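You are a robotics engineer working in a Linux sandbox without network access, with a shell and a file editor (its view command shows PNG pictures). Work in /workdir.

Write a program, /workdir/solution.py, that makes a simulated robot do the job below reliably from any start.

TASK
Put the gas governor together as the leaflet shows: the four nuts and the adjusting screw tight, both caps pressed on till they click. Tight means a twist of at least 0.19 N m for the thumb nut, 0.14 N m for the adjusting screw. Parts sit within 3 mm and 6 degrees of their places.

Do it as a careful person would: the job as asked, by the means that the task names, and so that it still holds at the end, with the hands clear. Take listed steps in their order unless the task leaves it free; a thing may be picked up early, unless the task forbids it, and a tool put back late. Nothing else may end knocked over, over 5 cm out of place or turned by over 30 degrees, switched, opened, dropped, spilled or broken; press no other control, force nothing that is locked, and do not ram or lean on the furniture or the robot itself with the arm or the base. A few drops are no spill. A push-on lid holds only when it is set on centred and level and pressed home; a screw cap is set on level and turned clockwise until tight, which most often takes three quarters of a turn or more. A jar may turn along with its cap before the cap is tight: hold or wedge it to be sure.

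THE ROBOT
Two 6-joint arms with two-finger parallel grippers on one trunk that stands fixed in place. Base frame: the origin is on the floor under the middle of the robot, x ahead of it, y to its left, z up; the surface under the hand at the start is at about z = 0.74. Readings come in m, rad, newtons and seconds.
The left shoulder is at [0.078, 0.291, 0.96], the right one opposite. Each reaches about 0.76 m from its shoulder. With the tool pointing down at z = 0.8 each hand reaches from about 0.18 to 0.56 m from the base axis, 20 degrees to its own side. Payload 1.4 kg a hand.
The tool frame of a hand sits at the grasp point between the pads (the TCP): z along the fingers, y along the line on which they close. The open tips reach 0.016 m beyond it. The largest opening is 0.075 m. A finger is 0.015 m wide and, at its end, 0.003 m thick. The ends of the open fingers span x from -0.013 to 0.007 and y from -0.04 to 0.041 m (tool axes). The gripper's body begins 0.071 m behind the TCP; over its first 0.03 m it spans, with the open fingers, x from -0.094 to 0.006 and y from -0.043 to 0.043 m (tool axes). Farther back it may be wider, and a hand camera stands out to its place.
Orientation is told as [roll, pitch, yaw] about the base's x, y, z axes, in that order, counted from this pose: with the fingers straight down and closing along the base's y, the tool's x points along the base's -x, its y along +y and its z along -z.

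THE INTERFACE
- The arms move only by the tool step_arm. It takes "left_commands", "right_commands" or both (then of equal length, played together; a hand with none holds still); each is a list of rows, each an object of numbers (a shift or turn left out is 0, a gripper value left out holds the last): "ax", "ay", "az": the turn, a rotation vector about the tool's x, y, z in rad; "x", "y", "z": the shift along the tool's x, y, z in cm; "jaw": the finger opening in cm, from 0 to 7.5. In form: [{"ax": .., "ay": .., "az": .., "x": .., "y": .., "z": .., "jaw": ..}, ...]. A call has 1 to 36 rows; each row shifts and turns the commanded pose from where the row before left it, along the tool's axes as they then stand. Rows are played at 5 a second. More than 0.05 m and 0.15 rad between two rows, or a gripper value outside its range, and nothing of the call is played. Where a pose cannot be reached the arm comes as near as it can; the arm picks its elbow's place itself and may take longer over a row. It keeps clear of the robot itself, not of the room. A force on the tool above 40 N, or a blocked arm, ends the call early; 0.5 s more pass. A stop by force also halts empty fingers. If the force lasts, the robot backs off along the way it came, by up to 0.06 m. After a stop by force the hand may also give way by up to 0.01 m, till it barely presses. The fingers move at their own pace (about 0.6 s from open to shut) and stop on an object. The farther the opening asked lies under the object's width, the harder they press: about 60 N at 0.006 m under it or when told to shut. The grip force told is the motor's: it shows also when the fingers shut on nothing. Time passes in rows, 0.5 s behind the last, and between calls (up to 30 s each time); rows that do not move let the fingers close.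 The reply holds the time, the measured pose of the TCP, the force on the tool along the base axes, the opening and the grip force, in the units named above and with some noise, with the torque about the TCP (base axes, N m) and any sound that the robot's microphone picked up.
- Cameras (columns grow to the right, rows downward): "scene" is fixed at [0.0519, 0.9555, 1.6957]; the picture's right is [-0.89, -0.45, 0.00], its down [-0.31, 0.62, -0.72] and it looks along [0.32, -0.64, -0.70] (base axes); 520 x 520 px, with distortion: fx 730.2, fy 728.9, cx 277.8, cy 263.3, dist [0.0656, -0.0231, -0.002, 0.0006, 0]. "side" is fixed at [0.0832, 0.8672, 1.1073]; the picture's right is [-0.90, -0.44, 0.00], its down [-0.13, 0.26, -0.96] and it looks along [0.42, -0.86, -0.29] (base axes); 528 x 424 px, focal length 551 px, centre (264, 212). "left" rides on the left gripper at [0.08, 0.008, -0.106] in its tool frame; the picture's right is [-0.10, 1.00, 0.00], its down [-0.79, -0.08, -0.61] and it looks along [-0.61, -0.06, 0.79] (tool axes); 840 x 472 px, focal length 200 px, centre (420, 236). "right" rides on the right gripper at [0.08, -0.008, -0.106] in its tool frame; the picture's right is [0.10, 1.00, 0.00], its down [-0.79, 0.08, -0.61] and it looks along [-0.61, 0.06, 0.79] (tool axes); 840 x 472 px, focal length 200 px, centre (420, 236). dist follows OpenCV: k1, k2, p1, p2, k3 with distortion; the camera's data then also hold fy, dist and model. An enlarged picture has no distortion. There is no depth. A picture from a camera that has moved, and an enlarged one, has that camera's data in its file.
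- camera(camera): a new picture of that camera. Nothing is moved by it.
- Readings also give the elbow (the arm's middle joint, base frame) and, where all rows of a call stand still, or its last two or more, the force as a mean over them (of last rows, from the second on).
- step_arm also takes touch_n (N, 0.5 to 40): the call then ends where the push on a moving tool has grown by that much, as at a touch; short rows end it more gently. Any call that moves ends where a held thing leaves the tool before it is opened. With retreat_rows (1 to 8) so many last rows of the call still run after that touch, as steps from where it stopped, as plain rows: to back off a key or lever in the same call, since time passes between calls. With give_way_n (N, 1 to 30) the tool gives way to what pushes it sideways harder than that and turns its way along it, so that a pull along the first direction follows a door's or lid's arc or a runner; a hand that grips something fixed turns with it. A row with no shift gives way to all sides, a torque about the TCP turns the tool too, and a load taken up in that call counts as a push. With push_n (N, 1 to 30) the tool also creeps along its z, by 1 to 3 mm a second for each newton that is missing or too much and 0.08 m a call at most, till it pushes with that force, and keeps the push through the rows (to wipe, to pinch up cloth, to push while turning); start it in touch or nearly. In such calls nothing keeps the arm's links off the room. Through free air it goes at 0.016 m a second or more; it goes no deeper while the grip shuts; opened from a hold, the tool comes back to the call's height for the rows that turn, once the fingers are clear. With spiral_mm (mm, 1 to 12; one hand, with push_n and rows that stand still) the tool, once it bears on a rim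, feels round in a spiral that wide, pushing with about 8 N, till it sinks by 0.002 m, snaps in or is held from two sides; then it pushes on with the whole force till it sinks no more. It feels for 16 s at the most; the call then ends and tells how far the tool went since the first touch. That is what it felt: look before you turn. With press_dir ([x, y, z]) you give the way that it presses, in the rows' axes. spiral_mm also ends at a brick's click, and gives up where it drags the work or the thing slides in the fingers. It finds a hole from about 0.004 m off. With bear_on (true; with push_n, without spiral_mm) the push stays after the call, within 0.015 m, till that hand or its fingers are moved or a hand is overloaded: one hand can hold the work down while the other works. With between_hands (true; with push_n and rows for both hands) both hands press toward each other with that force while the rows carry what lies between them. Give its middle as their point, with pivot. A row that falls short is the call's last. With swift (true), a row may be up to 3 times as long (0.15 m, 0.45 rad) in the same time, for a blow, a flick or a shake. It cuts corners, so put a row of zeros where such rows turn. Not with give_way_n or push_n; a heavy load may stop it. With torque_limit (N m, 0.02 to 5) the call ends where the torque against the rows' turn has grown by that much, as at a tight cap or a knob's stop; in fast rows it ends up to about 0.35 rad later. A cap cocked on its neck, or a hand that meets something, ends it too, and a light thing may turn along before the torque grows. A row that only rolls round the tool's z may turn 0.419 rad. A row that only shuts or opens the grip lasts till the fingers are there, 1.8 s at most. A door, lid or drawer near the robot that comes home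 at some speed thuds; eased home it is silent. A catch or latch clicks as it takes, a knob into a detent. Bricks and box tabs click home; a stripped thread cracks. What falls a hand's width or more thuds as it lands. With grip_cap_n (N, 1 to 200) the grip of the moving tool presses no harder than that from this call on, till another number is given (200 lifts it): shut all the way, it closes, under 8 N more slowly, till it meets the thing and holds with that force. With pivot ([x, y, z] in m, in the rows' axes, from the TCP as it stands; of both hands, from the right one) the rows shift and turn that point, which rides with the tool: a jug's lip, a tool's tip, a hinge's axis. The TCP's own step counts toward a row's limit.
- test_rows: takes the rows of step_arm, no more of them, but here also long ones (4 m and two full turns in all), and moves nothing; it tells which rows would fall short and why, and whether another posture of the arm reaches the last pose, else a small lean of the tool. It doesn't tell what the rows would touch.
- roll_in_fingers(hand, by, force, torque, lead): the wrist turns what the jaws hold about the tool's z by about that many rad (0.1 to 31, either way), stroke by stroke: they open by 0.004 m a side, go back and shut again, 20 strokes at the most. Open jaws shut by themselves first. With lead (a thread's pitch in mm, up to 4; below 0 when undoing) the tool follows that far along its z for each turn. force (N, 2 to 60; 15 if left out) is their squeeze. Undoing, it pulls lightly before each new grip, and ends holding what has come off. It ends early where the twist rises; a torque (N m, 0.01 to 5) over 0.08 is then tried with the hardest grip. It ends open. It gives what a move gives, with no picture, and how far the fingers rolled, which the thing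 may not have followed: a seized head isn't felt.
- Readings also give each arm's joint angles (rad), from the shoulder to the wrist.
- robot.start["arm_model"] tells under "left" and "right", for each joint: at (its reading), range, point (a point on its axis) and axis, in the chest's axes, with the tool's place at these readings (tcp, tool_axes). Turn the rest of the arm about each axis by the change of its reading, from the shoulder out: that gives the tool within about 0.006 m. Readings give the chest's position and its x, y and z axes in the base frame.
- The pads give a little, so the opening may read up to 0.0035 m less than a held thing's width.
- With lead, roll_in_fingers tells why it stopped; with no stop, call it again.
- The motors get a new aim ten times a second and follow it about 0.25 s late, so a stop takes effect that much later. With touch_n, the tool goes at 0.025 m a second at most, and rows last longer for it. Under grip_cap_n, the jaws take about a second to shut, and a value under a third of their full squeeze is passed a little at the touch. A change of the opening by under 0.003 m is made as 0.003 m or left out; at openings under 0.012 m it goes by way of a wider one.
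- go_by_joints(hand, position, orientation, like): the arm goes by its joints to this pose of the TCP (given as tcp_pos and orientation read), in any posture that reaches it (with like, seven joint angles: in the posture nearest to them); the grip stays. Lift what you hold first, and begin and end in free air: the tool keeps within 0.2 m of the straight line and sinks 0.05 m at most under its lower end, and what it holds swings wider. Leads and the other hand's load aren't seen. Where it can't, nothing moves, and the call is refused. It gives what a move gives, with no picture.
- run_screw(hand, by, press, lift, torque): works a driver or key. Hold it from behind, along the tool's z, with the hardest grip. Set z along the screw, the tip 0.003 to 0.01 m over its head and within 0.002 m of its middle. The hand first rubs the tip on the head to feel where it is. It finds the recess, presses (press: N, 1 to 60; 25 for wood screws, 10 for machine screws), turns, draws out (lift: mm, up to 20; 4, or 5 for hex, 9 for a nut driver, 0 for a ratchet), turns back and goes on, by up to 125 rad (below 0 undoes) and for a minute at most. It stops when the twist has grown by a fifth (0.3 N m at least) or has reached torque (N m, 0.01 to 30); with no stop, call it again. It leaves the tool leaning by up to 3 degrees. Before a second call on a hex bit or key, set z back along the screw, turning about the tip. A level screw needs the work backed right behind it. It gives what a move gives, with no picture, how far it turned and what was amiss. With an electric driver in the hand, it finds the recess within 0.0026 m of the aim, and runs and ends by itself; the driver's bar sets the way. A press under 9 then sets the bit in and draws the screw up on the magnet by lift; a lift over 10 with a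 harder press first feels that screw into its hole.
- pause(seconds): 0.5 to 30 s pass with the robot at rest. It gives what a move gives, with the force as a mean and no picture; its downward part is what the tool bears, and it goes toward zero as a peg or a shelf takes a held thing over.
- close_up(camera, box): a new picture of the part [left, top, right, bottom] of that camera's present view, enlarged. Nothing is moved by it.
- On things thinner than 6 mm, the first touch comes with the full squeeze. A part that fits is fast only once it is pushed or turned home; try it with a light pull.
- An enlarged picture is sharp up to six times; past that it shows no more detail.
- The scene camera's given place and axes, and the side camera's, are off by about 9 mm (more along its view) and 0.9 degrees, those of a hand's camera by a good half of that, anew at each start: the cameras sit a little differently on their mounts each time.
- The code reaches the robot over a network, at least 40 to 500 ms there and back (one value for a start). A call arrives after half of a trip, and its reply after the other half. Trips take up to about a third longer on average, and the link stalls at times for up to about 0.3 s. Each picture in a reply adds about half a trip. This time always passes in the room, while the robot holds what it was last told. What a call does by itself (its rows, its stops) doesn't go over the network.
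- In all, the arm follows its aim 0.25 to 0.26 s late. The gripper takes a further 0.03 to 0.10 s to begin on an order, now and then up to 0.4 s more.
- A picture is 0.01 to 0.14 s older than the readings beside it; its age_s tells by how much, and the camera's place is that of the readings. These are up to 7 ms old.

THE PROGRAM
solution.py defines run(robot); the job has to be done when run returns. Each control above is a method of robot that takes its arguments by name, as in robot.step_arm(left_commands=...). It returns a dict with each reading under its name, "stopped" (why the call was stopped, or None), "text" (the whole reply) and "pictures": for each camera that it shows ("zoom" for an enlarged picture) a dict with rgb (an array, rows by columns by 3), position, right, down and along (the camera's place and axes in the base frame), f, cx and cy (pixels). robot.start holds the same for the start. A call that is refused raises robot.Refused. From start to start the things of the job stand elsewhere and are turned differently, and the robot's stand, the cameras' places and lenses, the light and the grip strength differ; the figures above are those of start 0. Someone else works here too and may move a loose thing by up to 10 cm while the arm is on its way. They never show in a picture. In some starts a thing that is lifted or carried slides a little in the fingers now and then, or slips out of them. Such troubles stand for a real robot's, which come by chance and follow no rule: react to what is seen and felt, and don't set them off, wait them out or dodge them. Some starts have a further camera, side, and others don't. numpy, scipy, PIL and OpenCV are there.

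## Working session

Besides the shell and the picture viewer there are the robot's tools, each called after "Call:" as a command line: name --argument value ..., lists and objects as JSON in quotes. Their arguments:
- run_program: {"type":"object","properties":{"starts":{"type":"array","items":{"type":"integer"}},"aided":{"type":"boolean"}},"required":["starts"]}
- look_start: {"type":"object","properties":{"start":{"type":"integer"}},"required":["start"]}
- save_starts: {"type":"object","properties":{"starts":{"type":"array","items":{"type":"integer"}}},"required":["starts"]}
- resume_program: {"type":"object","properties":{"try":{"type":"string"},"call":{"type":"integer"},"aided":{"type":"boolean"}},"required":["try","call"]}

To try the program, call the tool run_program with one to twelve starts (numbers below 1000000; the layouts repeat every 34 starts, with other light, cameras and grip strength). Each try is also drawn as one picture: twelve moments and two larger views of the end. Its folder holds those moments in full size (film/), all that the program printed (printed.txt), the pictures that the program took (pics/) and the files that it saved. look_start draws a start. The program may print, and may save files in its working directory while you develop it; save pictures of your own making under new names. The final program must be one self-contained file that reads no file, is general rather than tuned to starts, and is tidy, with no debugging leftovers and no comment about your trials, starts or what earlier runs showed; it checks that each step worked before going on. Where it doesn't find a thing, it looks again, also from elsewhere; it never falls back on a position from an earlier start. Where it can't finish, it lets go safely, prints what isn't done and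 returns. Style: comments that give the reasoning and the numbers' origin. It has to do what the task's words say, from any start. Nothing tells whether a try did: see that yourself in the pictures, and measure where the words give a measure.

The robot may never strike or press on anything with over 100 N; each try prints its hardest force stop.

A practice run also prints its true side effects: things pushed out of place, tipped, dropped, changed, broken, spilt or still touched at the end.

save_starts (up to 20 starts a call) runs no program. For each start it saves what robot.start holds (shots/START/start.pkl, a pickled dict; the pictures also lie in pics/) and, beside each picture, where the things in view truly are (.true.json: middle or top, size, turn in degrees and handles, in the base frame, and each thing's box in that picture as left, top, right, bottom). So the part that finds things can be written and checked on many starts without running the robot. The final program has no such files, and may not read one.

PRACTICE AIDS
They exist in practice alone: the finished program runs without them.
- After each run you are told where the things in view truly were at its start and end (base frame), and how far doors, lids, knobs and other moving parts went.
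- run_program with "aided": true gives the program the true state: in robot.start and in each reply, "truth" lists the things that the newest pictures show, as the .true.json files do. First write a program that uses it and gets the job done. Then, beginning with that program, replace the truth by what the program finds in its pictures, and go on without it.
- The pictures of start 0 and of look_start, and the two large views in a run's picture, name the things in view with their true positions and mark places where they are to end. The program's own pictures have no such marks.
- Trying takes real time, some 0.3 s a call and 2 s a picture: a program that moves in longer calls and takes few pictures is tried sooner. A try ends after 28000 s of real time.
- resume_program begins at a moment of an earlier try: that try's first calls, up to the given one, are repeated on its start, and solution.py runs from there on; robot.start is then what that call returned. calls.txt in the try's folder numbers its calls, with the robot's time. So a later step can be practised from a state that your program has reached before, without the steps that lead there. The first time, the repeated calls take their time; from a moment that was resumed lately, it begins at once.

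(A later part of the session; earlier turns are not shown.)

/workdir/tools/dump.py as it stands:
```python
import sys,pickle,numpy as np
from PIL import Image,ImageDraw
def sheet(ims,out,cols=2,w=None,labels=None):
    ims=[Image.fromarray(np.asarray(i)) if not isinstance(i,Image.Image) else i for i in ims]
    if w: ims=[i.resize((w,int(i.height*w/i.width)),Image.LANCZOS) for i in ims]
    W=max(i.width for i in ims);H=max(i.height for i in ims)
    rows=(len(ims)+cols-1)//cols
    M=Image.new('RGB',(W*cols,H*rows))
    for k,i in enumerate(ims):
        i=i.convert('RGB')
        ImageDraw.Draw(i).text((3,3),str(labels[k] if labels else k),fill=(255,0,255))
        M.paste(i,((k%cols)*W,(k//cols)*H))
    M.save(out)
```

View /workdir/view/a.png

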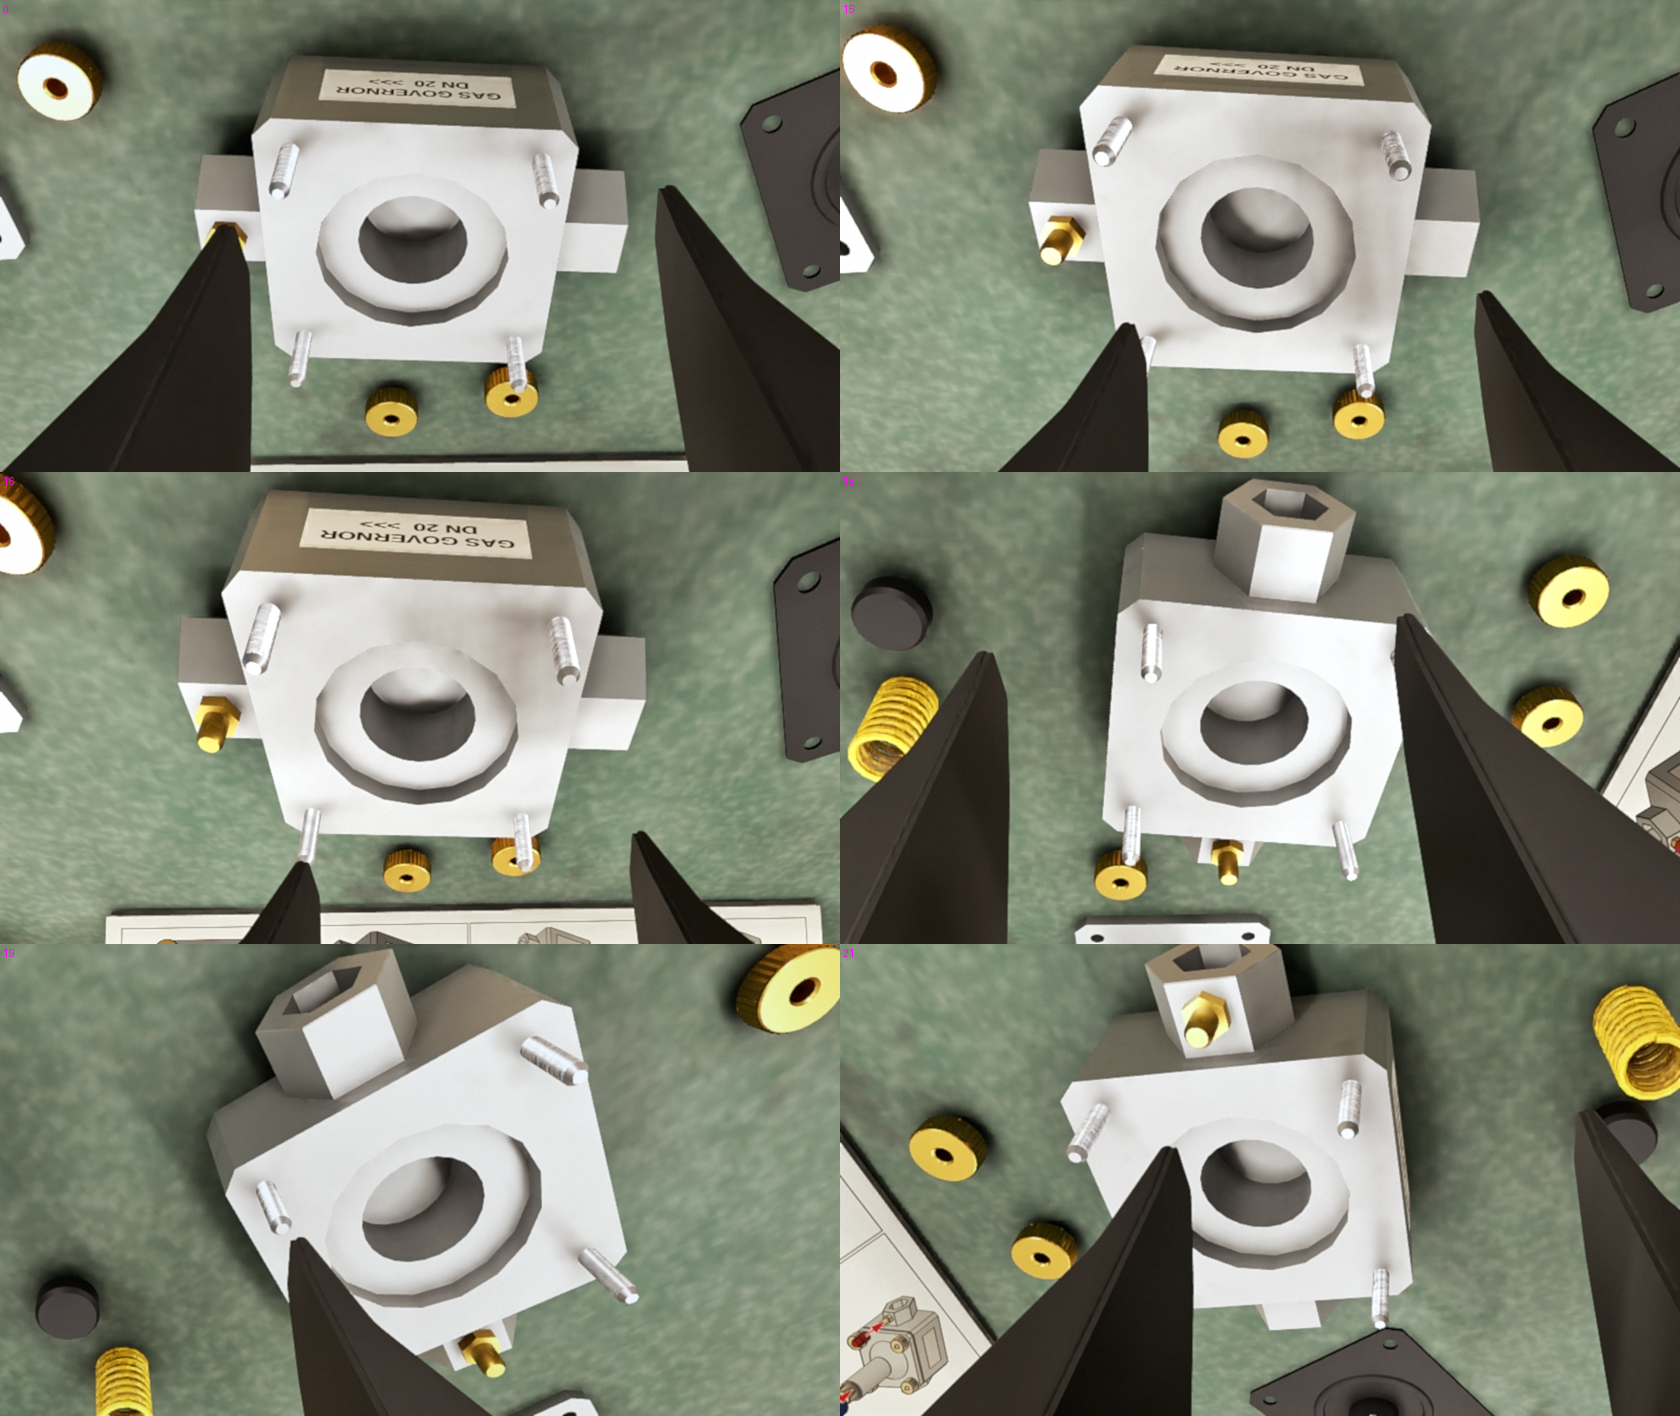

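View /workdir/view/b.png

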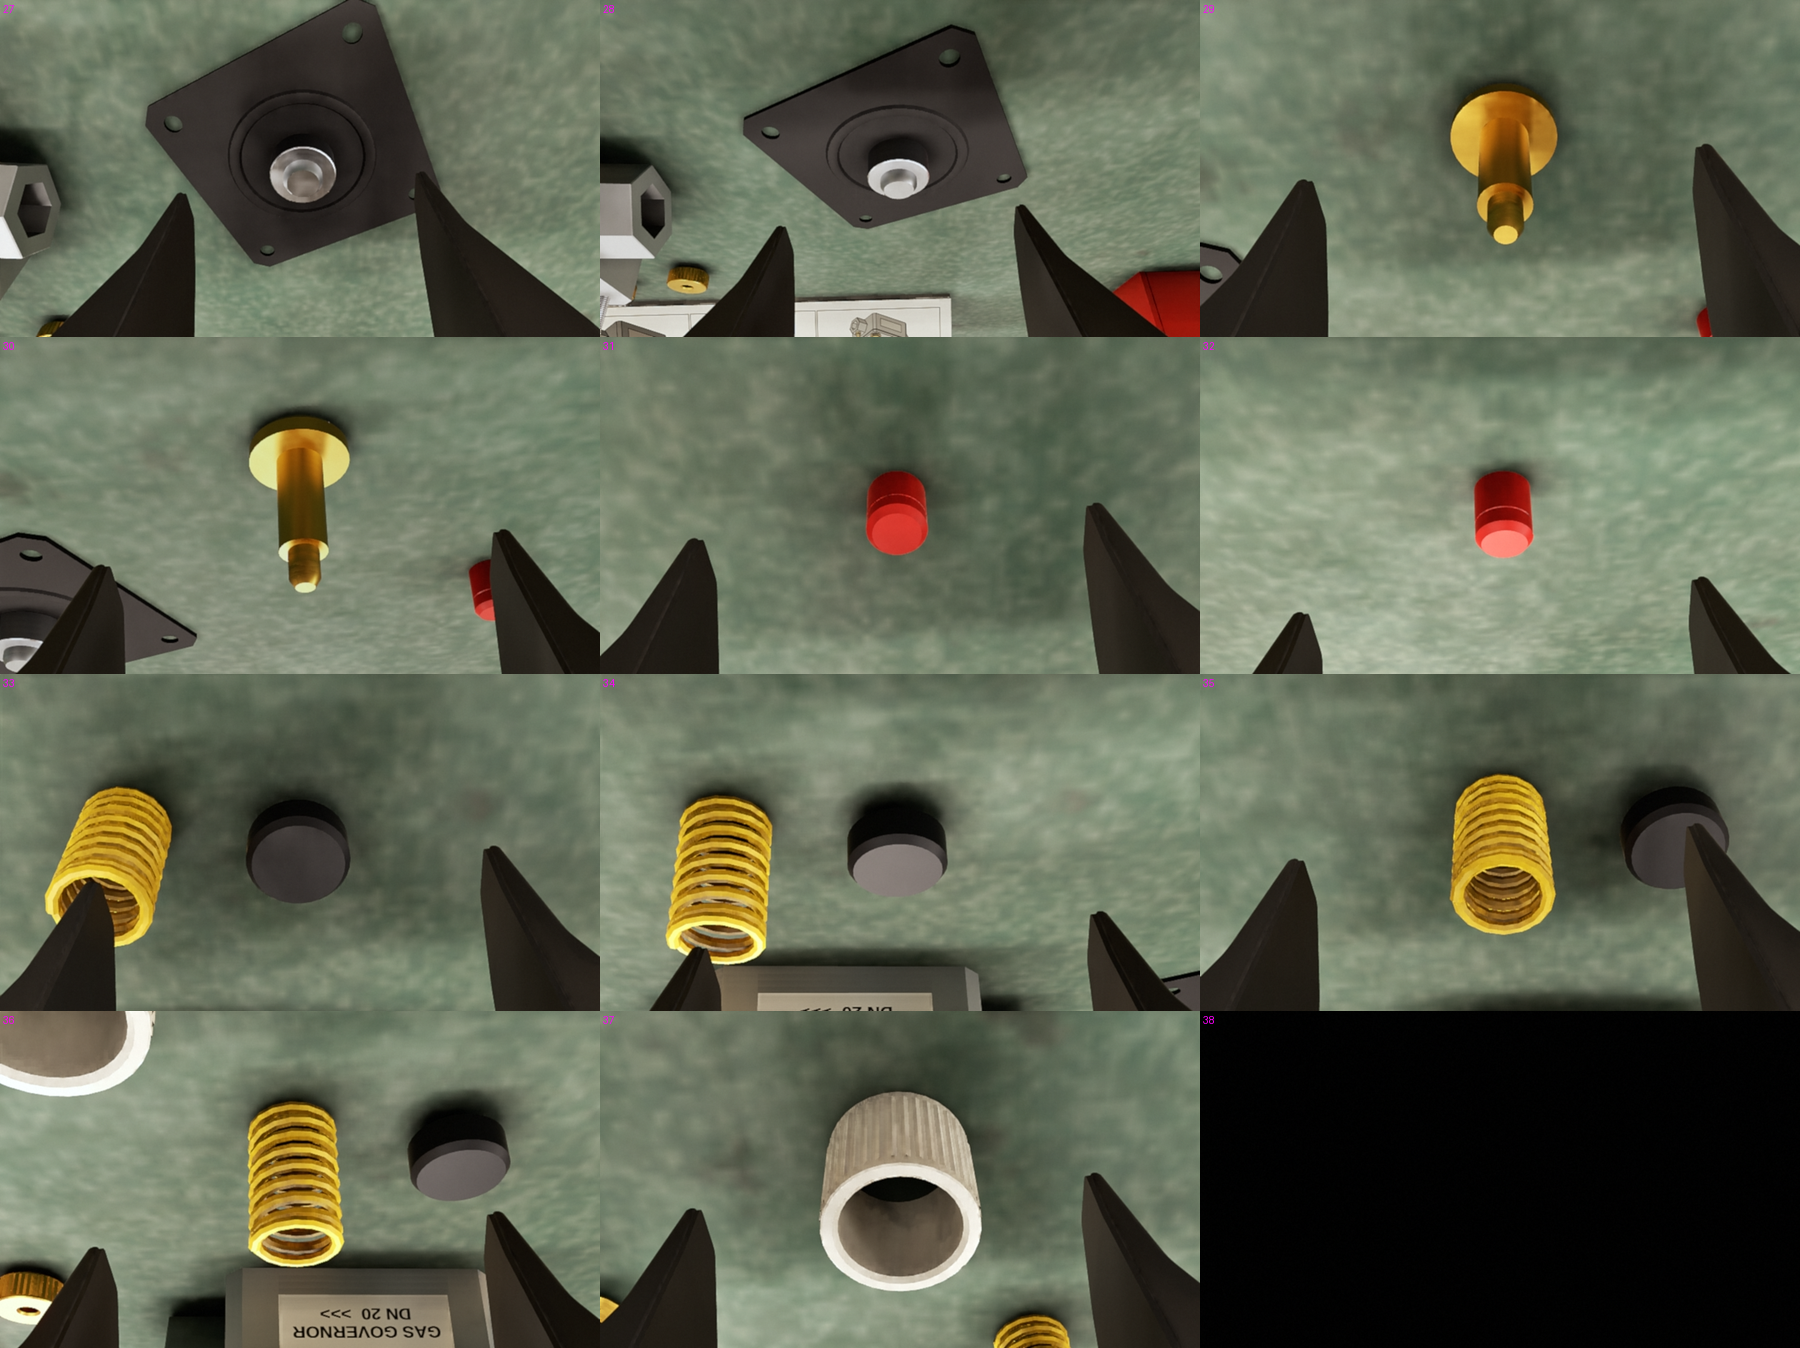

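View /workdir/view/c.png

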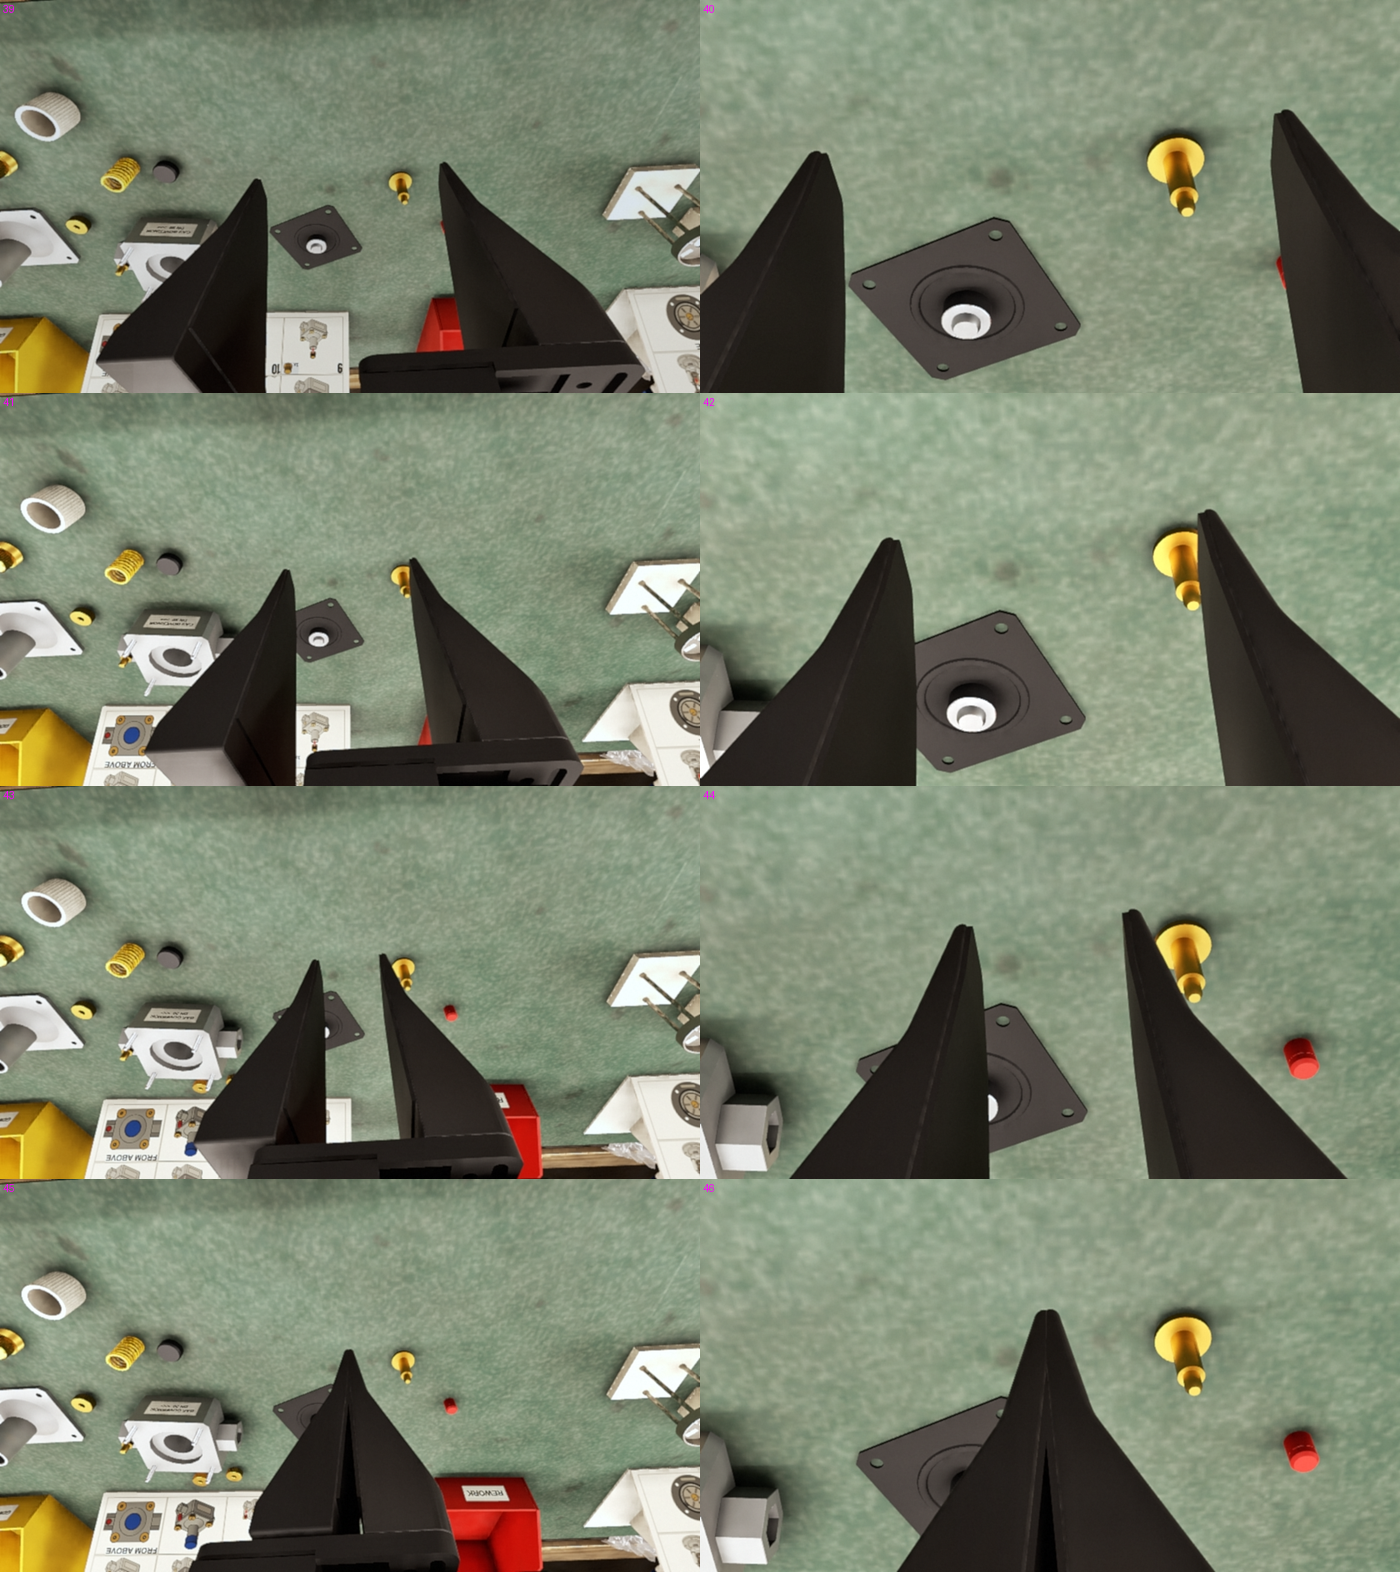

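```bash
cd /workdir; cat > dev/edge0.py <<'E'
"""first fitter, for measuring geometry"""
import numpy as np, cv2
from scipy.spatial.transform import Rotation as Ro
from scipy.optimize import least_squares
def rot(v): return Ro.from_rotvec(np.asarray(v,float)).as_matrix()
def seg(a,b,n):
    a=np.array(a,float);b=np.array(b,float);t=(np.arange(n)+.5)/n
    t=0.08+0.84*t
    return a+(b-a)*t[:,None],np.tile((b-a)/np.linalg.norm(b-a),(n,1))
def circ(x,y,z,r,n):
    a=(np.arange(n)+.5)*2*np.pi/n
    return np.c_[x+r*np.cos(a),y+r*np.sin(a),np.full(n,z)],np.c_[-np.sin(a),np.cos(a),0*a]
def sil(x,y,z0,z1,r,eye,n):
    d=eye[:2]-[x,y];D=np.linalg.norm(d);a=np.arctan2(d[1],d[0]);b=np.arccos(min(1,r/D))
    o=[seg([x+r*np.cos(a+s*b),y+r*np.sin(a+s*b),z0],[x+r*np.cos(a+s*b),y+r*np.sin(a+s*b),z1],n) for s in(1,-1)]
    return np.vstack([o[0][0],o[1][0]]),np.vstack([o[0][1],o[1][1]])
def octa(h,c): return np.array([[h,h-c],[h-c,h],[c-h,h],[-h,h-c],[-h,c-h],[c-h,-h],[h-c,-h],[h,c-h]])
def poly(P,z,ds,ns=None):
    o=[seg([*P[i],z],[*P[(i+1)%len(P)],z],ns[i%len(ns)]) for i in range(len(P))]
    return np.vstack([x[0] for x in o]),np.vstack([x[1] for x in o])
def visible(X,eye,inside,far=130):
    d=eye-X;d/=np.linalg.norm(d,axis=1)[:,None]
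    t=np.r_[np.arange(.6,12,.4),np.arange(12,far,1.)]
    P=X[:,None]+d[:,None]*t[None,:,None]
    return ~inside(P[...,0],P[...,1],P[...,2]).any(1)
def K(p): return np.array([p['f'],p['f']]),np.array([p['cx'],p['cy']])-0.5
def project(p,R,t,X):
    C=X@R.T+t;f,c=K(p)
    return C[:,:2]/C[:,2:]*f+c
def find(img,uv,n,L,sig=1.0,minc=3):
    s=np.arange(-L-3,L+3.01,.5);tg=np.c_[-n[:,1],n[:,0]]
    pr=0
    for k in(-1.5,0,1.5):
        P=(uv[:,None]+n[:,None]*s[None,:,None]+k*tg[:,None]).astype(np.float32)
        pr=pr+cv2.remap(img,P[...,0],P[...,1],cv2.INTER_LINEAR,borderMode=cv2.BORDER_REPLICATE)/3
    g=np.linalg.norm(pr[:,2:]-pr[:,:-2],axis=2);s=s[1:-1]
    w=g*np.exp(-(s/L)**2*1.0)
    pk=(g[:,1:-1]>=g[:,2:])&(g[:,1:-1]>=g[:,:-2])
    i=np.argmax(w[:,1:-1]*pk,1)+1;r=np.arange(len(g))
    a,b,c=g[r,i-1],g[r,i],g[r,i+1]
    off=s[i]+.25*(a-c)/np.minimum(a-2*b+c,-1e-6)
    return off,b
def camR(p): return np.array([p['right'],p['down'],p['along']])
def ortho(R):
    u,_,v=np.linalg.svd(R);return u@v
def prep(p): return cv2.GaussianBlur(p['rgb'].astype(np.float32),(0,0),0.8)
def match(p,img,R,t,model,g,L):
    eye=-R.T@t
    X,T,lab,inside=model(g,eye)
    v=visible(X,eye,inside)
    uv=project(p,R,t,X);tg=project(p,R,t,X+T*.1)-uv;ln=np.linalg.norm(tg,axis=1);tg/=ln[:,None]+1e-9
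    n=np.c_[tg[:,1],-tg[:,0]];H,W=img.shape[:2]
    v&=(uv[:,0]>5)&(uv[:,0]<W-5)&(uv[:,1]>5)&(uv[:,1]<H-5)
    idx=np.flatnonzero(v)
    off,st=find(img,uv[idx],n[idx],L)
    k=(st>5)&(abs(off)<=L)
    return idx[k],uv[idx][k]+n[idx][k]*off[k,None],n[idx][k],np.minimum(st[k]/20,1)
def coarse(p,img,R,t,model,g,S=60,scales=(1,)):
    eye=-R.T@t
    X,T,lab,inside=model(g,eye);v=visible(X,eye,inside);X,T=X[v],T[v]
    sm=cv2.GaussianBlur(img,(0,0),1.5)
    gx=cv2.Sobel(sm,-1,1,0)/8;gy=cv2.Sobel(sm,-1,0,1)/8
    k=np.argmax(gx**2+gy**2,2)[...,None];gx=np.take_along_axis(gx,k,2)[...,0];gy=np.take_along_axis(gy,k,2)[...,0]
    m=np.hypot(gx,gy)+1e-6;w=m/(m+4)
    A=np.pad(w*(gx*gx-gy*gy)/m**2,S+600);B=np.pad(w*2*gx*gy/m**2,S+600)
    best=(-1,)
    for sc in scales:
        tt=t*sc
        uv=project(p,R,tt,X);tg=project(p,R,tt,X+T*.1)-uv;tg/=np.linalg.norm(tg,axis=1)[:,None]
        sco=np.zeros((2*S+1,2*S+1))
        for (u,v_),(a,b) in zip(np.clip(np.round(uv).astype(int)+600,0,[1400+500,1000+500]),tg):
            sco+=A[v_:v_+2*S+1,u:u+2*S+1]*(b*b-a*a)-B[v_:v_+2*S+1,u:u+2*S+1]*2*a*b
        j,i=np.unravel_index(sco.argmax(),sco.shape)
        if sco.max()>best[0]: best=(sco.max(),tt+np.array([i-S,j-S,0])*tt[2]/p['f'])
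    return best[1]
def fit(views,model,g,free=(),Ls=(8,5,3,2),fixrot=False,verbose=False):
    """views: list of [pic,R,t]; joint fit of poses and geometry"""
    imgs=[prep(v[0]) for v in views];g=dict(g)
    for L in Ls:
        M=[match(v[0],im,v[1],v[2],model,g,L) for v,im in zip(views,imgs)]
        for it in range(3):
            N=6*len(views)+len(free);Hh=np.zeros((N,N));b=np.zeros(N);allr=[]
            for k,(v,(idx,q,n,w)) in enumerate(zip(views,M)):
                p,R,t=v;eye=-R.T@t
                X=model(g,eye)[0][idx]
                f=lambda R,t,X:((project(p,R,t,X)-q)*n).sum(1)
                r=f(R,t,X);J=[]
                for a in np.eye(3): J.append((f(R@rot(a*1e-4),t,X)-r)/1e-4)
                for a in np.eye(3): J.append((f(R,t+a*1e-2,X)-r)/1e-2)
                for nm in free: J.append((f(R,t,model({**g,nm:g[nm]+1e-2},eye)[0][idx])-r)/1e-2)
                J=np.array(J).T;ww=w/(1+(r/(0.3*L))**2)**2
                ii=np.r_[6*k:6*k+6,6*len(views):N]
                Hh[np.ix_(ii,ii)]+=J.T@(J*ww[:,None]);b[ii]+=J.T@(ww*r);allr.append(r)
                if fixrot: Hh[6*k:6*k+3,6*k:6*k+3]+=np.eye(3)*1e9
                Hh[6*k:6*k+3,6*k:6*k+3]+=np.eye(3)*10
            dx=-np.linalg.solve(Hh+np.eye(N)*.01,b)
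            for k,v in enumerate(views): v[1]=v[1]@rot(dx[6*k:6*k+3]);v[2]=v[2]+dx[6*k+3:6*k+6]
            for nm,x in zip(free,dx[6*len(views):]): g[nm]+=x
    if verbose: print([ (len(r),round(float(np.median(abs(r))),2)) for r in allr])
    return g
def draw(v,model,g):
    p,R,t=v;eye=-R.T@t
    X,T,lab,inside=model(g,eye);vis=visible(X,eye,inside)
    im=p['rgb'].copy()
    for u,w in project(p,R,t,X[vis]): cv2.circle(im,(int(round(u*8)),int(round(w*8))),9,(255,0,255),-1,cv2.LINE_AA,3)
    return im
def cat(E):
    return np.vstack([e[0] for e in E]),np.vstack([e[1] for e in E]),np.concatenate([[i]*len(e[0]) for i,e in enumerate(E)])
BODY=dict(h=50,c=5,H=46,s=39,sr=3,sH=70,st=1.8,sc=68,R=33,zr=39,r=18.5,zf=18,pa=19,pz=21,px=74,nx=62,nr=3.5,nH=55,nt=2.5,nc=53.5)
def body(g,eye):
    G=type('G',(),g);E=[]
    O=octa(G.h,G.c);E.append(poly(O,G.H,0,[3,24]));E.append(poly(O,0,0,[1,10]))
    for o in O: E.append(seg([*o,0],[*o,G.H],5))
    a=np.arange(16)*np.pi/8+g.get('ph',0);P=np.c_[np.cos(a),np.sin(a)]*G.R
    E+= [poly(P,G.H,0,[3]),poly(P,G.zr,0,[3]),circ(0,0,G.zr,G.r,48),circ(0,0,G.zf,G.r,36)]
    for sx in(1,-1):
        for sy in(1,-1):
            E+=[sil(sx*G.s,sy*G.s,G.H,G.sc,G.sr,eye,6),circ(sx*G.s,sy*G.s,G.sH,G.st,8)]
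        a=np.arange(6)*np.pi/3;hy=np.cos(a)*G.pa/.866;hz=G.pz+np.sin(a)*G.pa/.866
        for i in range(6):
            E+=[seg([sx*G.h,hy[i],hz[i]],[sx*G.px,hy[i],hz[i]],6),seg([sx*G.px,hy[i],hz[i]],[sx*G.px,hy[i-1],hz[i-1]],6)]
    E+=[sil(G.nx,0,G.pz+G.pa+5,G.nc,G.nr,eye,5),circ(G.nx,0,G.nH,G.nt,12)]
    def inside(x,y,z):
        e=.15;r=np.hypot(x,y);ax,ay=abs(x),abs(y)
        m=(ax<G.h-e)&(ay<G.h-e)&(ax+ay<2*G.h-G.c-e)&(z<G.H-e)&(z>0)&~((r<G.R+e)&(z>G.zr-e))&~((r<G.r+e)&(z>G.zf-e))
        dz=abs(z-G.pz)
        m|=(ax>G.h-1)&(ax<G.px-e)&(dz<G.pa-e)&(ay*.866+dz*.5<G.pa-e)
        m|=(np.hypot(ax-G.s,ay-G.s)<G.sr-e)&(z<G.sc)
        m|=(np.hypot(x-G.nx,y)<G.nr-e)&(z<G.nc)
        return m
    return (*cat(E),inside)
E
cat > dev/m1.py <<'E'
import sys;sys.path[:0]=['/workdir/tools','/workdir/dev']
from dump import *
from edge0 import *
np.set_printoptions(precision=2,suppress=True,linewidth=170)
s,d=pickle.load(open('runs/005_start0/data.pkl','rb'))
Rb=rot([0,0,np.radians(-97)]);pb=np.array([500,113,740.])
V=[];I=[i for i,x in enumerate(d) if x['tag']=='body']
for i in I:
    p=d[i]['pic'];C=ortho(camR(p));R=C@Rb;t=C@(pb-p['position']*1000)
    t=coarse(p,prep(p),R,t,body,BODY,S=70,scales=np.arange(.92,1.081,.02))
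    V.append([p,R,t])
fit(V,body,BODY,Ls=(12,8,6),verbose=True)
g=fit(V,body,BODY,free=[k for k in BODY if k not in('h',)],Ls=(10,8,6,5,4,3,2,2),verbose=True)
print({k:round(v,2) for k,v in g.items()})
pickle.dump((I,V,g),open('dev/m1.pkl','wb'))
J=[0,15,16,18,19,21];sheet([draw(V[i],body,g) for i in J],'view/a.png',2,labels=J)
E
time python3 dev/m1.py
```

```text
[(417, 0.68), (424, 0.71), (420, 0.74), (393, 0.87), (414, 0.68), (398, 0.76), (414, 0.65), (410, 0.7), (425, 0.69), (425, 0.67), (418, 0.62), (427, 0.69), (418, 0.7), (381, 0.53), (420, 0.67), (421, 0.74), (429, 0.9), (390, 0.71), (417, 0.64), (413, 0.61), (402, 0.85), (380, 0.81), (433, 0.64), (340, 0.67), (329, 0.58), (414, 0.87), (362, 0.85), (398, 1.17), (374, 1.01), (323, 1.15), (321, 0.86), (364, 1.09), (400, 0.9)]
[(372, 0.14), (368, 0.15), (378, 0.14), (342, 0.17), (371, 0.15), (334, 0.13), (371, 0.13), (357, 0.13), (377, 0.14), (362, 0.12), (374, 0.15), (372, 0.13), (374, 0.16), (338, 0.16), (378, 0.15), (365, 0.15), (362, 0.17), (342, 0.16), (358, 0.14), (345, 0.13), (343, 0.14), (328, 0.14), (381, 0.13), (302, 0.14), (284, 0.13), (349, 0.12), (302, 0.13), (336, 0.13), (317, 0.14), (259, 0.15), (265, 0.2), (284, 0.14), (349, 0.15)]
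{'h': 50, 'c': np.float64(6.07), 'H': np.float64(45.8), 's': np.float64(38.94), 'sr': np.float64(2.99), 'sH': np.float64(69.9), 'st': np.float64(1.69), 'sc': np.float64(81.37), 'R': np.float64(32.88), 'zr': np.float64(37.85), 'r': np.float64(18.88), 'zf': np.float64(12.22), 'pa': np.float64(18.25), 'pz': np.float64(19.79), 'px': np.float64(73.72), 'nx': np.float64(63.86), 'nr': np.float64(3.84), 'nH': np.float64(53.89), 'nt': np.float64(2.88), 'nc': np.float64(67.64)}
real	0m35.107s
user	0m34.656s
sys	0m0.543s
```

View /workdir/view/a.png

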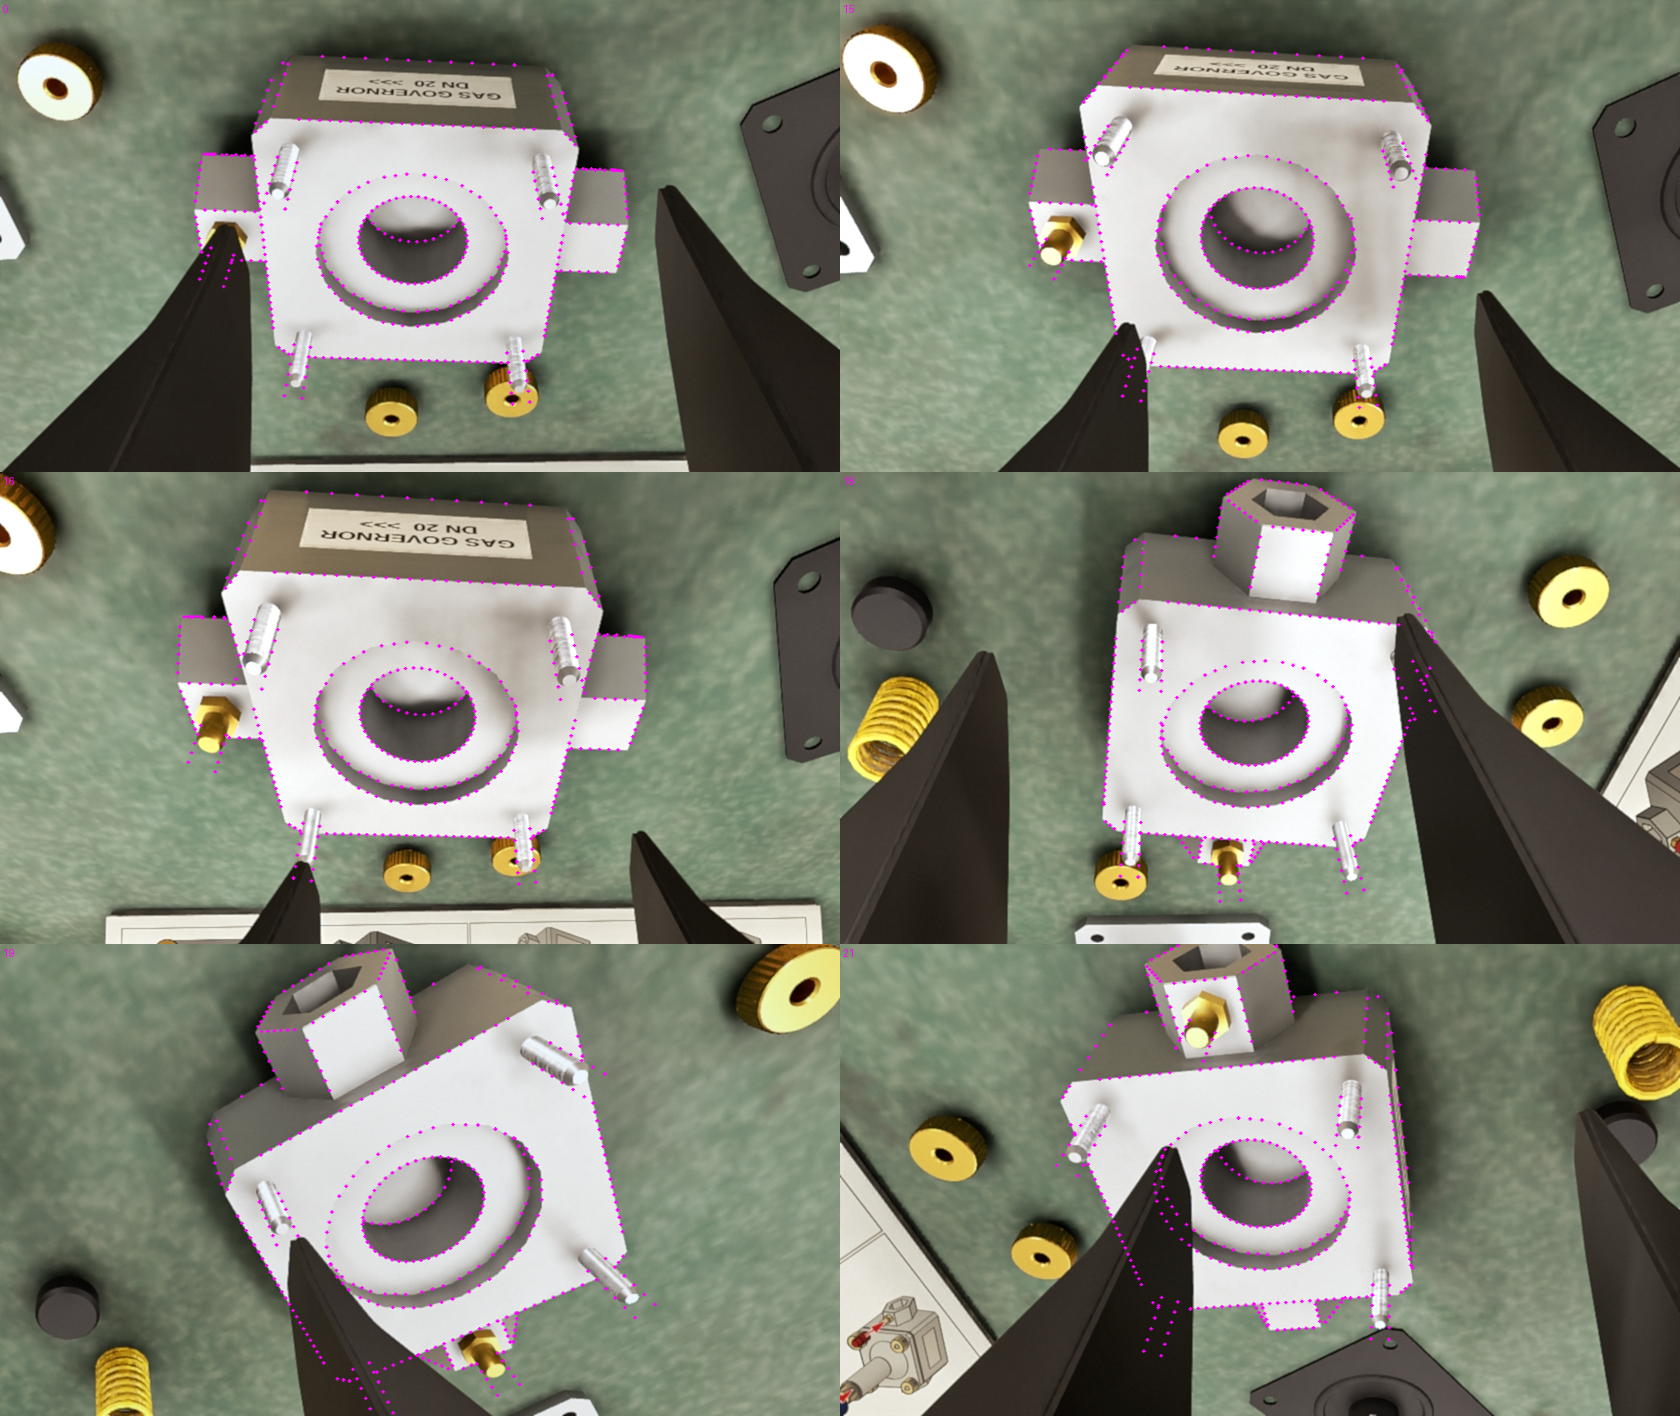

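```bash
cd /workdir; cat > dev/m2.py <<'E'
import sys;sys.path[:0]=['/workdir/tools','/workdir/dev']
from dump import *
from edge0 import *
np.set_printoptions(precision=2,suppress=True,linewidth=170,floatmode='fixed')
s,d=pickle.load(open('runs/005_start0/data.pkl','rb'))
I,V,g=pickle.load(open('dev/m1.pkl','rb'))
g=dict(h=50,c=6,H=46,s=39,sr=3,sH=70,st=1.7,sc=68,R=33,zr=38,r=19,zf=12,pa=18.2,pz=20,px=74,nx=64,nr=3.85,nH=54,nt=2.9,nc=52.5)
g=fit(V,body,g,free=['h'],Ls=(3,2,2),verbose=True);print(g['h'])
Rb=rot([0,0,np.radians(-97)]);pb=np.array([500,113,740.])
out=[]
for i,(p,R,t) in zip(I,V):
    C=R@Rb.T;pos=pb-C.T@t   # true camera
    C0=ortho(camR(p));p0=p['position']*1000
    E=C.T@C0
    tcp=d[i]['p']*1000
    ttcp=pos+E@(tcp-p0)
    w=Ro.from_matrix(E).as_rotvec()
    print(i,d[i]['hand'][0],'q',d[i]['q'][[0,1,3,4,5,6]],'rot',np.degrees(w),'tool',np.degrees(d[i]['R'].T@w),'dcam',pos-p0,'dtcp',ttcp-tcp)
    out.append((d[i]['hand'],d[i]['q'],d[i]['p'],d[i]['R'],C0,p0,C,pos))
pickle.dump(out,open('dev/m2.pkl','wb'))
E
python3 dev/m2.py
```

```text
[(419, 0.17), (427, 0.18), (422, 0.18), (394, 0.2), (416, 0.18), (379, 0.2), (418, 0.17), (411, 0.18), (426, 0.18), (428, 0.17), (419, 0.17), (441, 0.17), (418, 0.18), (380, 0.19), (420, 0.19), (418, 0.17), (424, 0.2), (397, 0.17), (411, 0.2), (405, 0.2), (396, 0.17), (378, 0.2), (446, 0.17), (334, 0.2), (319, 0.19), (416, 0.19), (339, 0.18), (392, 0.18), (364, 0.18), (306, 0.22), (325, 0.27), (345, 0.19), (399, 0.22)]
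50.124122284295055
0 l q [0.40 0.69 1.22 1.24 1.57 0.40] rot [ 0.59 -1.18  1.87] tool [-0.60 -1.17 -1.87] dcam [-4.02 -4.25 -5.97] dtcp [-1.70 -0.52 -4.35]
1 l q [0.37 0.83 0.97 1.35 1.57 0.38] rot [ 0.65 -1.16  1.93] tool [-0.64 -1.16 -1.93] dcam [-3.45 -4.67 -5.97] dtcp [-1.14 -0.74 -4.39]
2 l q [0.39 0.68 1.24 1.22 1.57 0.39] rot [ 0.58 -1.04  2.10] tool [-0.58 -1.05 -2.10] dcam [-2.86 -2.69 -6.44] dtcp [-0.76  1.36 -5.02]
3 l q [0.34 0.64 1.30 1.21 1.57 0.34] rot [ 0.59 -1.04  2.06] tool [-0.59 -1.05 -2.06] dcam [-2.98 -2.90 -5.93] dtcp [-0.88  1.10 -4.51]
4 l q [0.40 0.68 1.22 1.23 1.58 0.40] rot [ 0.51 -1.13  1.89] tool [-0.53 -1.12 -1.89] dcam [-3.76 -3.91 -6.02] dtcp [-1.53 -0.29 -4.45]
5 l q [0.40 0.71 1.31 1.13 1.57 0.39] rot [ 0.59 -1.18  1.89] tool [-0.60 -1.17 -1.89] dcam [-3.83 -3.71 -6.11] dtcp [-1.48  0.05 -4.50]
6 l q [0.39 0.70 1.21 1.24 1.57 0.39] rot [ 0.67 -1.16  1.82] tool [-0.65 -1.16 -1.83] dcam [-3.89 -4.14 -6.33] dtcp [-1.58 -0.35 -4.76]
7 l q [0.38 0.65 1.27 1.22 1.57 0.67] rot [ 0.58 -1.03  1.80] tool [-0.26 -1.15 -1.80] dcam [-2.62 -4.39 -6.30] dtcp [-1.30 -0.81 -4.69]
8 l q [0.39 0.68 1.22 1.23 1.57 0.41] rot [ 0.61 -1.12  2.16] tool [-0.61 -1.13 -2.16] dcam [-2.63 -2.67 -6.16] dtcp [-0.42  1.55 -4.59]
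9 l q [0.43 0.70 1.19 1.24 1.57 0.13] rot [ 0.64 -1.15  2.27] tool [-0.96 -0.90 -2.27] dcam [-4.47 -3.03 -5.73] dtcp [-1.23  1.17 -4.52]
10 l q [0.40 0.69 1.22 1.24 1.57 0.39] rot [ 0.64 -1.10  1.83] tool [-0.65 -1.08 -1.84] dcam [-3.89 -4.23 -6.30] dtcp [-1.68 -0.47 -4.82]
11 l q [0.43 0.50 1.50 0.96 1.65 0.43] rot [ 0.03 -0.98  2.09] tool [-0.44 -0.99 -2.04] dcam [-2.51 -2.45 -5.51] dtcp [-0.86  1.27 -3.80]
12 l q [0.40 0.68 1.23 1.23 1.58 0.41] rot [ 0.55 -1.17  1.86] tool [-0.56 -1.16 -1.87] dcam [-3.60 -4.07 -5.88] dtcp [-1.31 -0.40 -4.25]
13 l q [0.37 0.90 0.90 1.52 1.49 0.36] rot [ 1.06 -1.48  1.71] tool [-0.70 -1.51 -1.87] dcam [-4.33 -4.81 -7.00] dtcp [-1.07 -0.82 -5.56]
14 l q [0.40 0.70 1.20 1.25 1.57 0.39] rot [ 0.65 -1.12  2.06] tool [-0.64 -1.11 -2.07] dcam [-3.32 -3.36 -6.24] dtcp [-1.05  0.73 -4.72]
15 l q [0.35 0.99 0.78 1.36 1.57 0.35] rot [ 0.59 -1.06  2.02] tool [-0.60 -1.06 -2.02] dcam [-3.32 -3.98 -5.89] dtcp [-1.20 -0.03 -4.44]
16 l q [0.39 0.66 1.38 0.83 1.68 0.38] rot [-0.13 -0.87  2.08] tool [-0.48 -0.87 -2.03] dcam [-2.15 -2.82 -5.56] dtcp [-0.79  0.92 -3.90]
17 l q [ 0.34  0.78  1.14  1.22  1.57 -0.46] rot [ 0.57 -1.18  1.88] tool [-1.25 -0.41 -1.88] dcam [-6.04 -1.89 -4.05] dtcp [-1.89  0.91 -3.56]
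18 l q [ 0.33  0.73  1.22  1.19  1.57 -1.17] rot [ 0.56 -1.06  1.85] tool [-1.10  0.48 -1.85] dcam [-6.37  1.08 -2.67] dtcp [-1.87  2.14 -3.42]
19 l q [ 0.36  0.47  1.64  1.04  1.57 -1.84] rot [ 0.46 -1.26  2.18] tool [-0.75  1.10 -2.19] dcam [-4.91  6.39 -1.11] dtcp [-0.29  5.32 -2.70]
20 l q [0.51 0.81 1.09 1.24 1.57 1.20] rot [ 0.66 -1.10  2.10] tool [ 0.19 -1.26 -2.10] dcam [ 0.04 -2.82 -7.59] dtcp [ 0.31  0.84 -5.77]
21 l q [0.49 0.70 1.28 1.16 1.57 1.89] rot [ 0.61 -1.09  1.86] tool [ 0.97 -0.79 -1.85] dcam [ 1.20 -1.96 -6.29] dtcp [ 0.66 -0.14 -5.04]
22 l q [0.47 0.39 1.47 1.27 1.57 0.48] rot [ 0.49 -1.26  2.15] tool [-0.50 -1.26 -2.15] dcam [-3.33 -3.10 -6.72] dtcp [-0.83  0.89 -4.96]
23 l q [ 0.07  0.04  1.92  1.19  1.58 -0.43] rot [ 0.58 -1.24  2.07] tool [-1.09 -0.81 -2.08] dcam [-5.15 -0.71 -4.33] dtcp [-1.35  2.82 -3.27]
24 l q [ 0.08  0.13  2.17  0.83  1.57 -0.42] rot [ 0.56 -1.22  2.10] tool [-1.09 -0.80 -2.09] dcam [-4.98 -0.26 -4.36] dtcp [-1.18  3.30 -3.32]
25 l q [0.78 0.48 1.32 1.34 1.57 1.28] rot [ 0.50 -1.36  1.88] tool [ 0.22 -1.43 -1.88] dcam [-3.34 -4.91 -8.08] dtcp [-1.91 -1.55 -6.03]
26 l q [ 0.32  0.27  2.05  0.62  1.56 -0.07] rot [ 0.22 -0.98  2.16] tool [-1.01 -0.81 -2.01] dcam [-3.93 -1.41 -4.76] dtcp [-0.84  2.39 -3.36]
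55 r q [0.53 0.91 0.68 1.52 1.58 0.41] rot [ 1.60 -0.09 -1.55] tool [-1.53 -0.30  1.58] dcam [-2.61 10.05 -4.03] dtcp [-1.93 10.79 -3.38]
56 r q [0.55 0.94 0.65 1.53 1.57 0.36] rot [ 1.54 -0.13 -1.77] tool [-1.45 -0.43  1.79] dcam [-2.66  9.06 -4.17] dtcp [-1.66  9.45 -3.33]
57 r q [0.68 1.08 0.52 1.53 1.57 0.62] rot [ 1.68  0.31 -1.47] tool [-1.69  0.19  1.49] dcam [-1.85  9.85 -4.11] dtcp [-2.06 10.93 -4.11]
58 r q [0.60 0.49 1.35 1.31 1.58 0.01] rot [ 1.45 -0.36 -1.57] tool [-1.00 -1.10  1.57] dcam [-8.58 11.59 -5.40] dtcp [-6.49 12.56 -3.69]
59 r q [ 0.74  1.07  0.53  1.53  1.57 -0.53] rot [ 1.33 -0.53 -1.75] tool [ 0.13 -1.42  1.75] dcam [-12.92   5.66  -7.12] dtcp [-9.50  7.54 -5.08]
60 r q [ 0.74  1.20  0.30  1.45  1.54 -0.26] rot [ 1.17 -0.02 -1.26] tool [-0.36 -0.97  1.37] dcam [-9.36  9.40 -5.27] dtcp [-7.42 10.16 -3.49]
```

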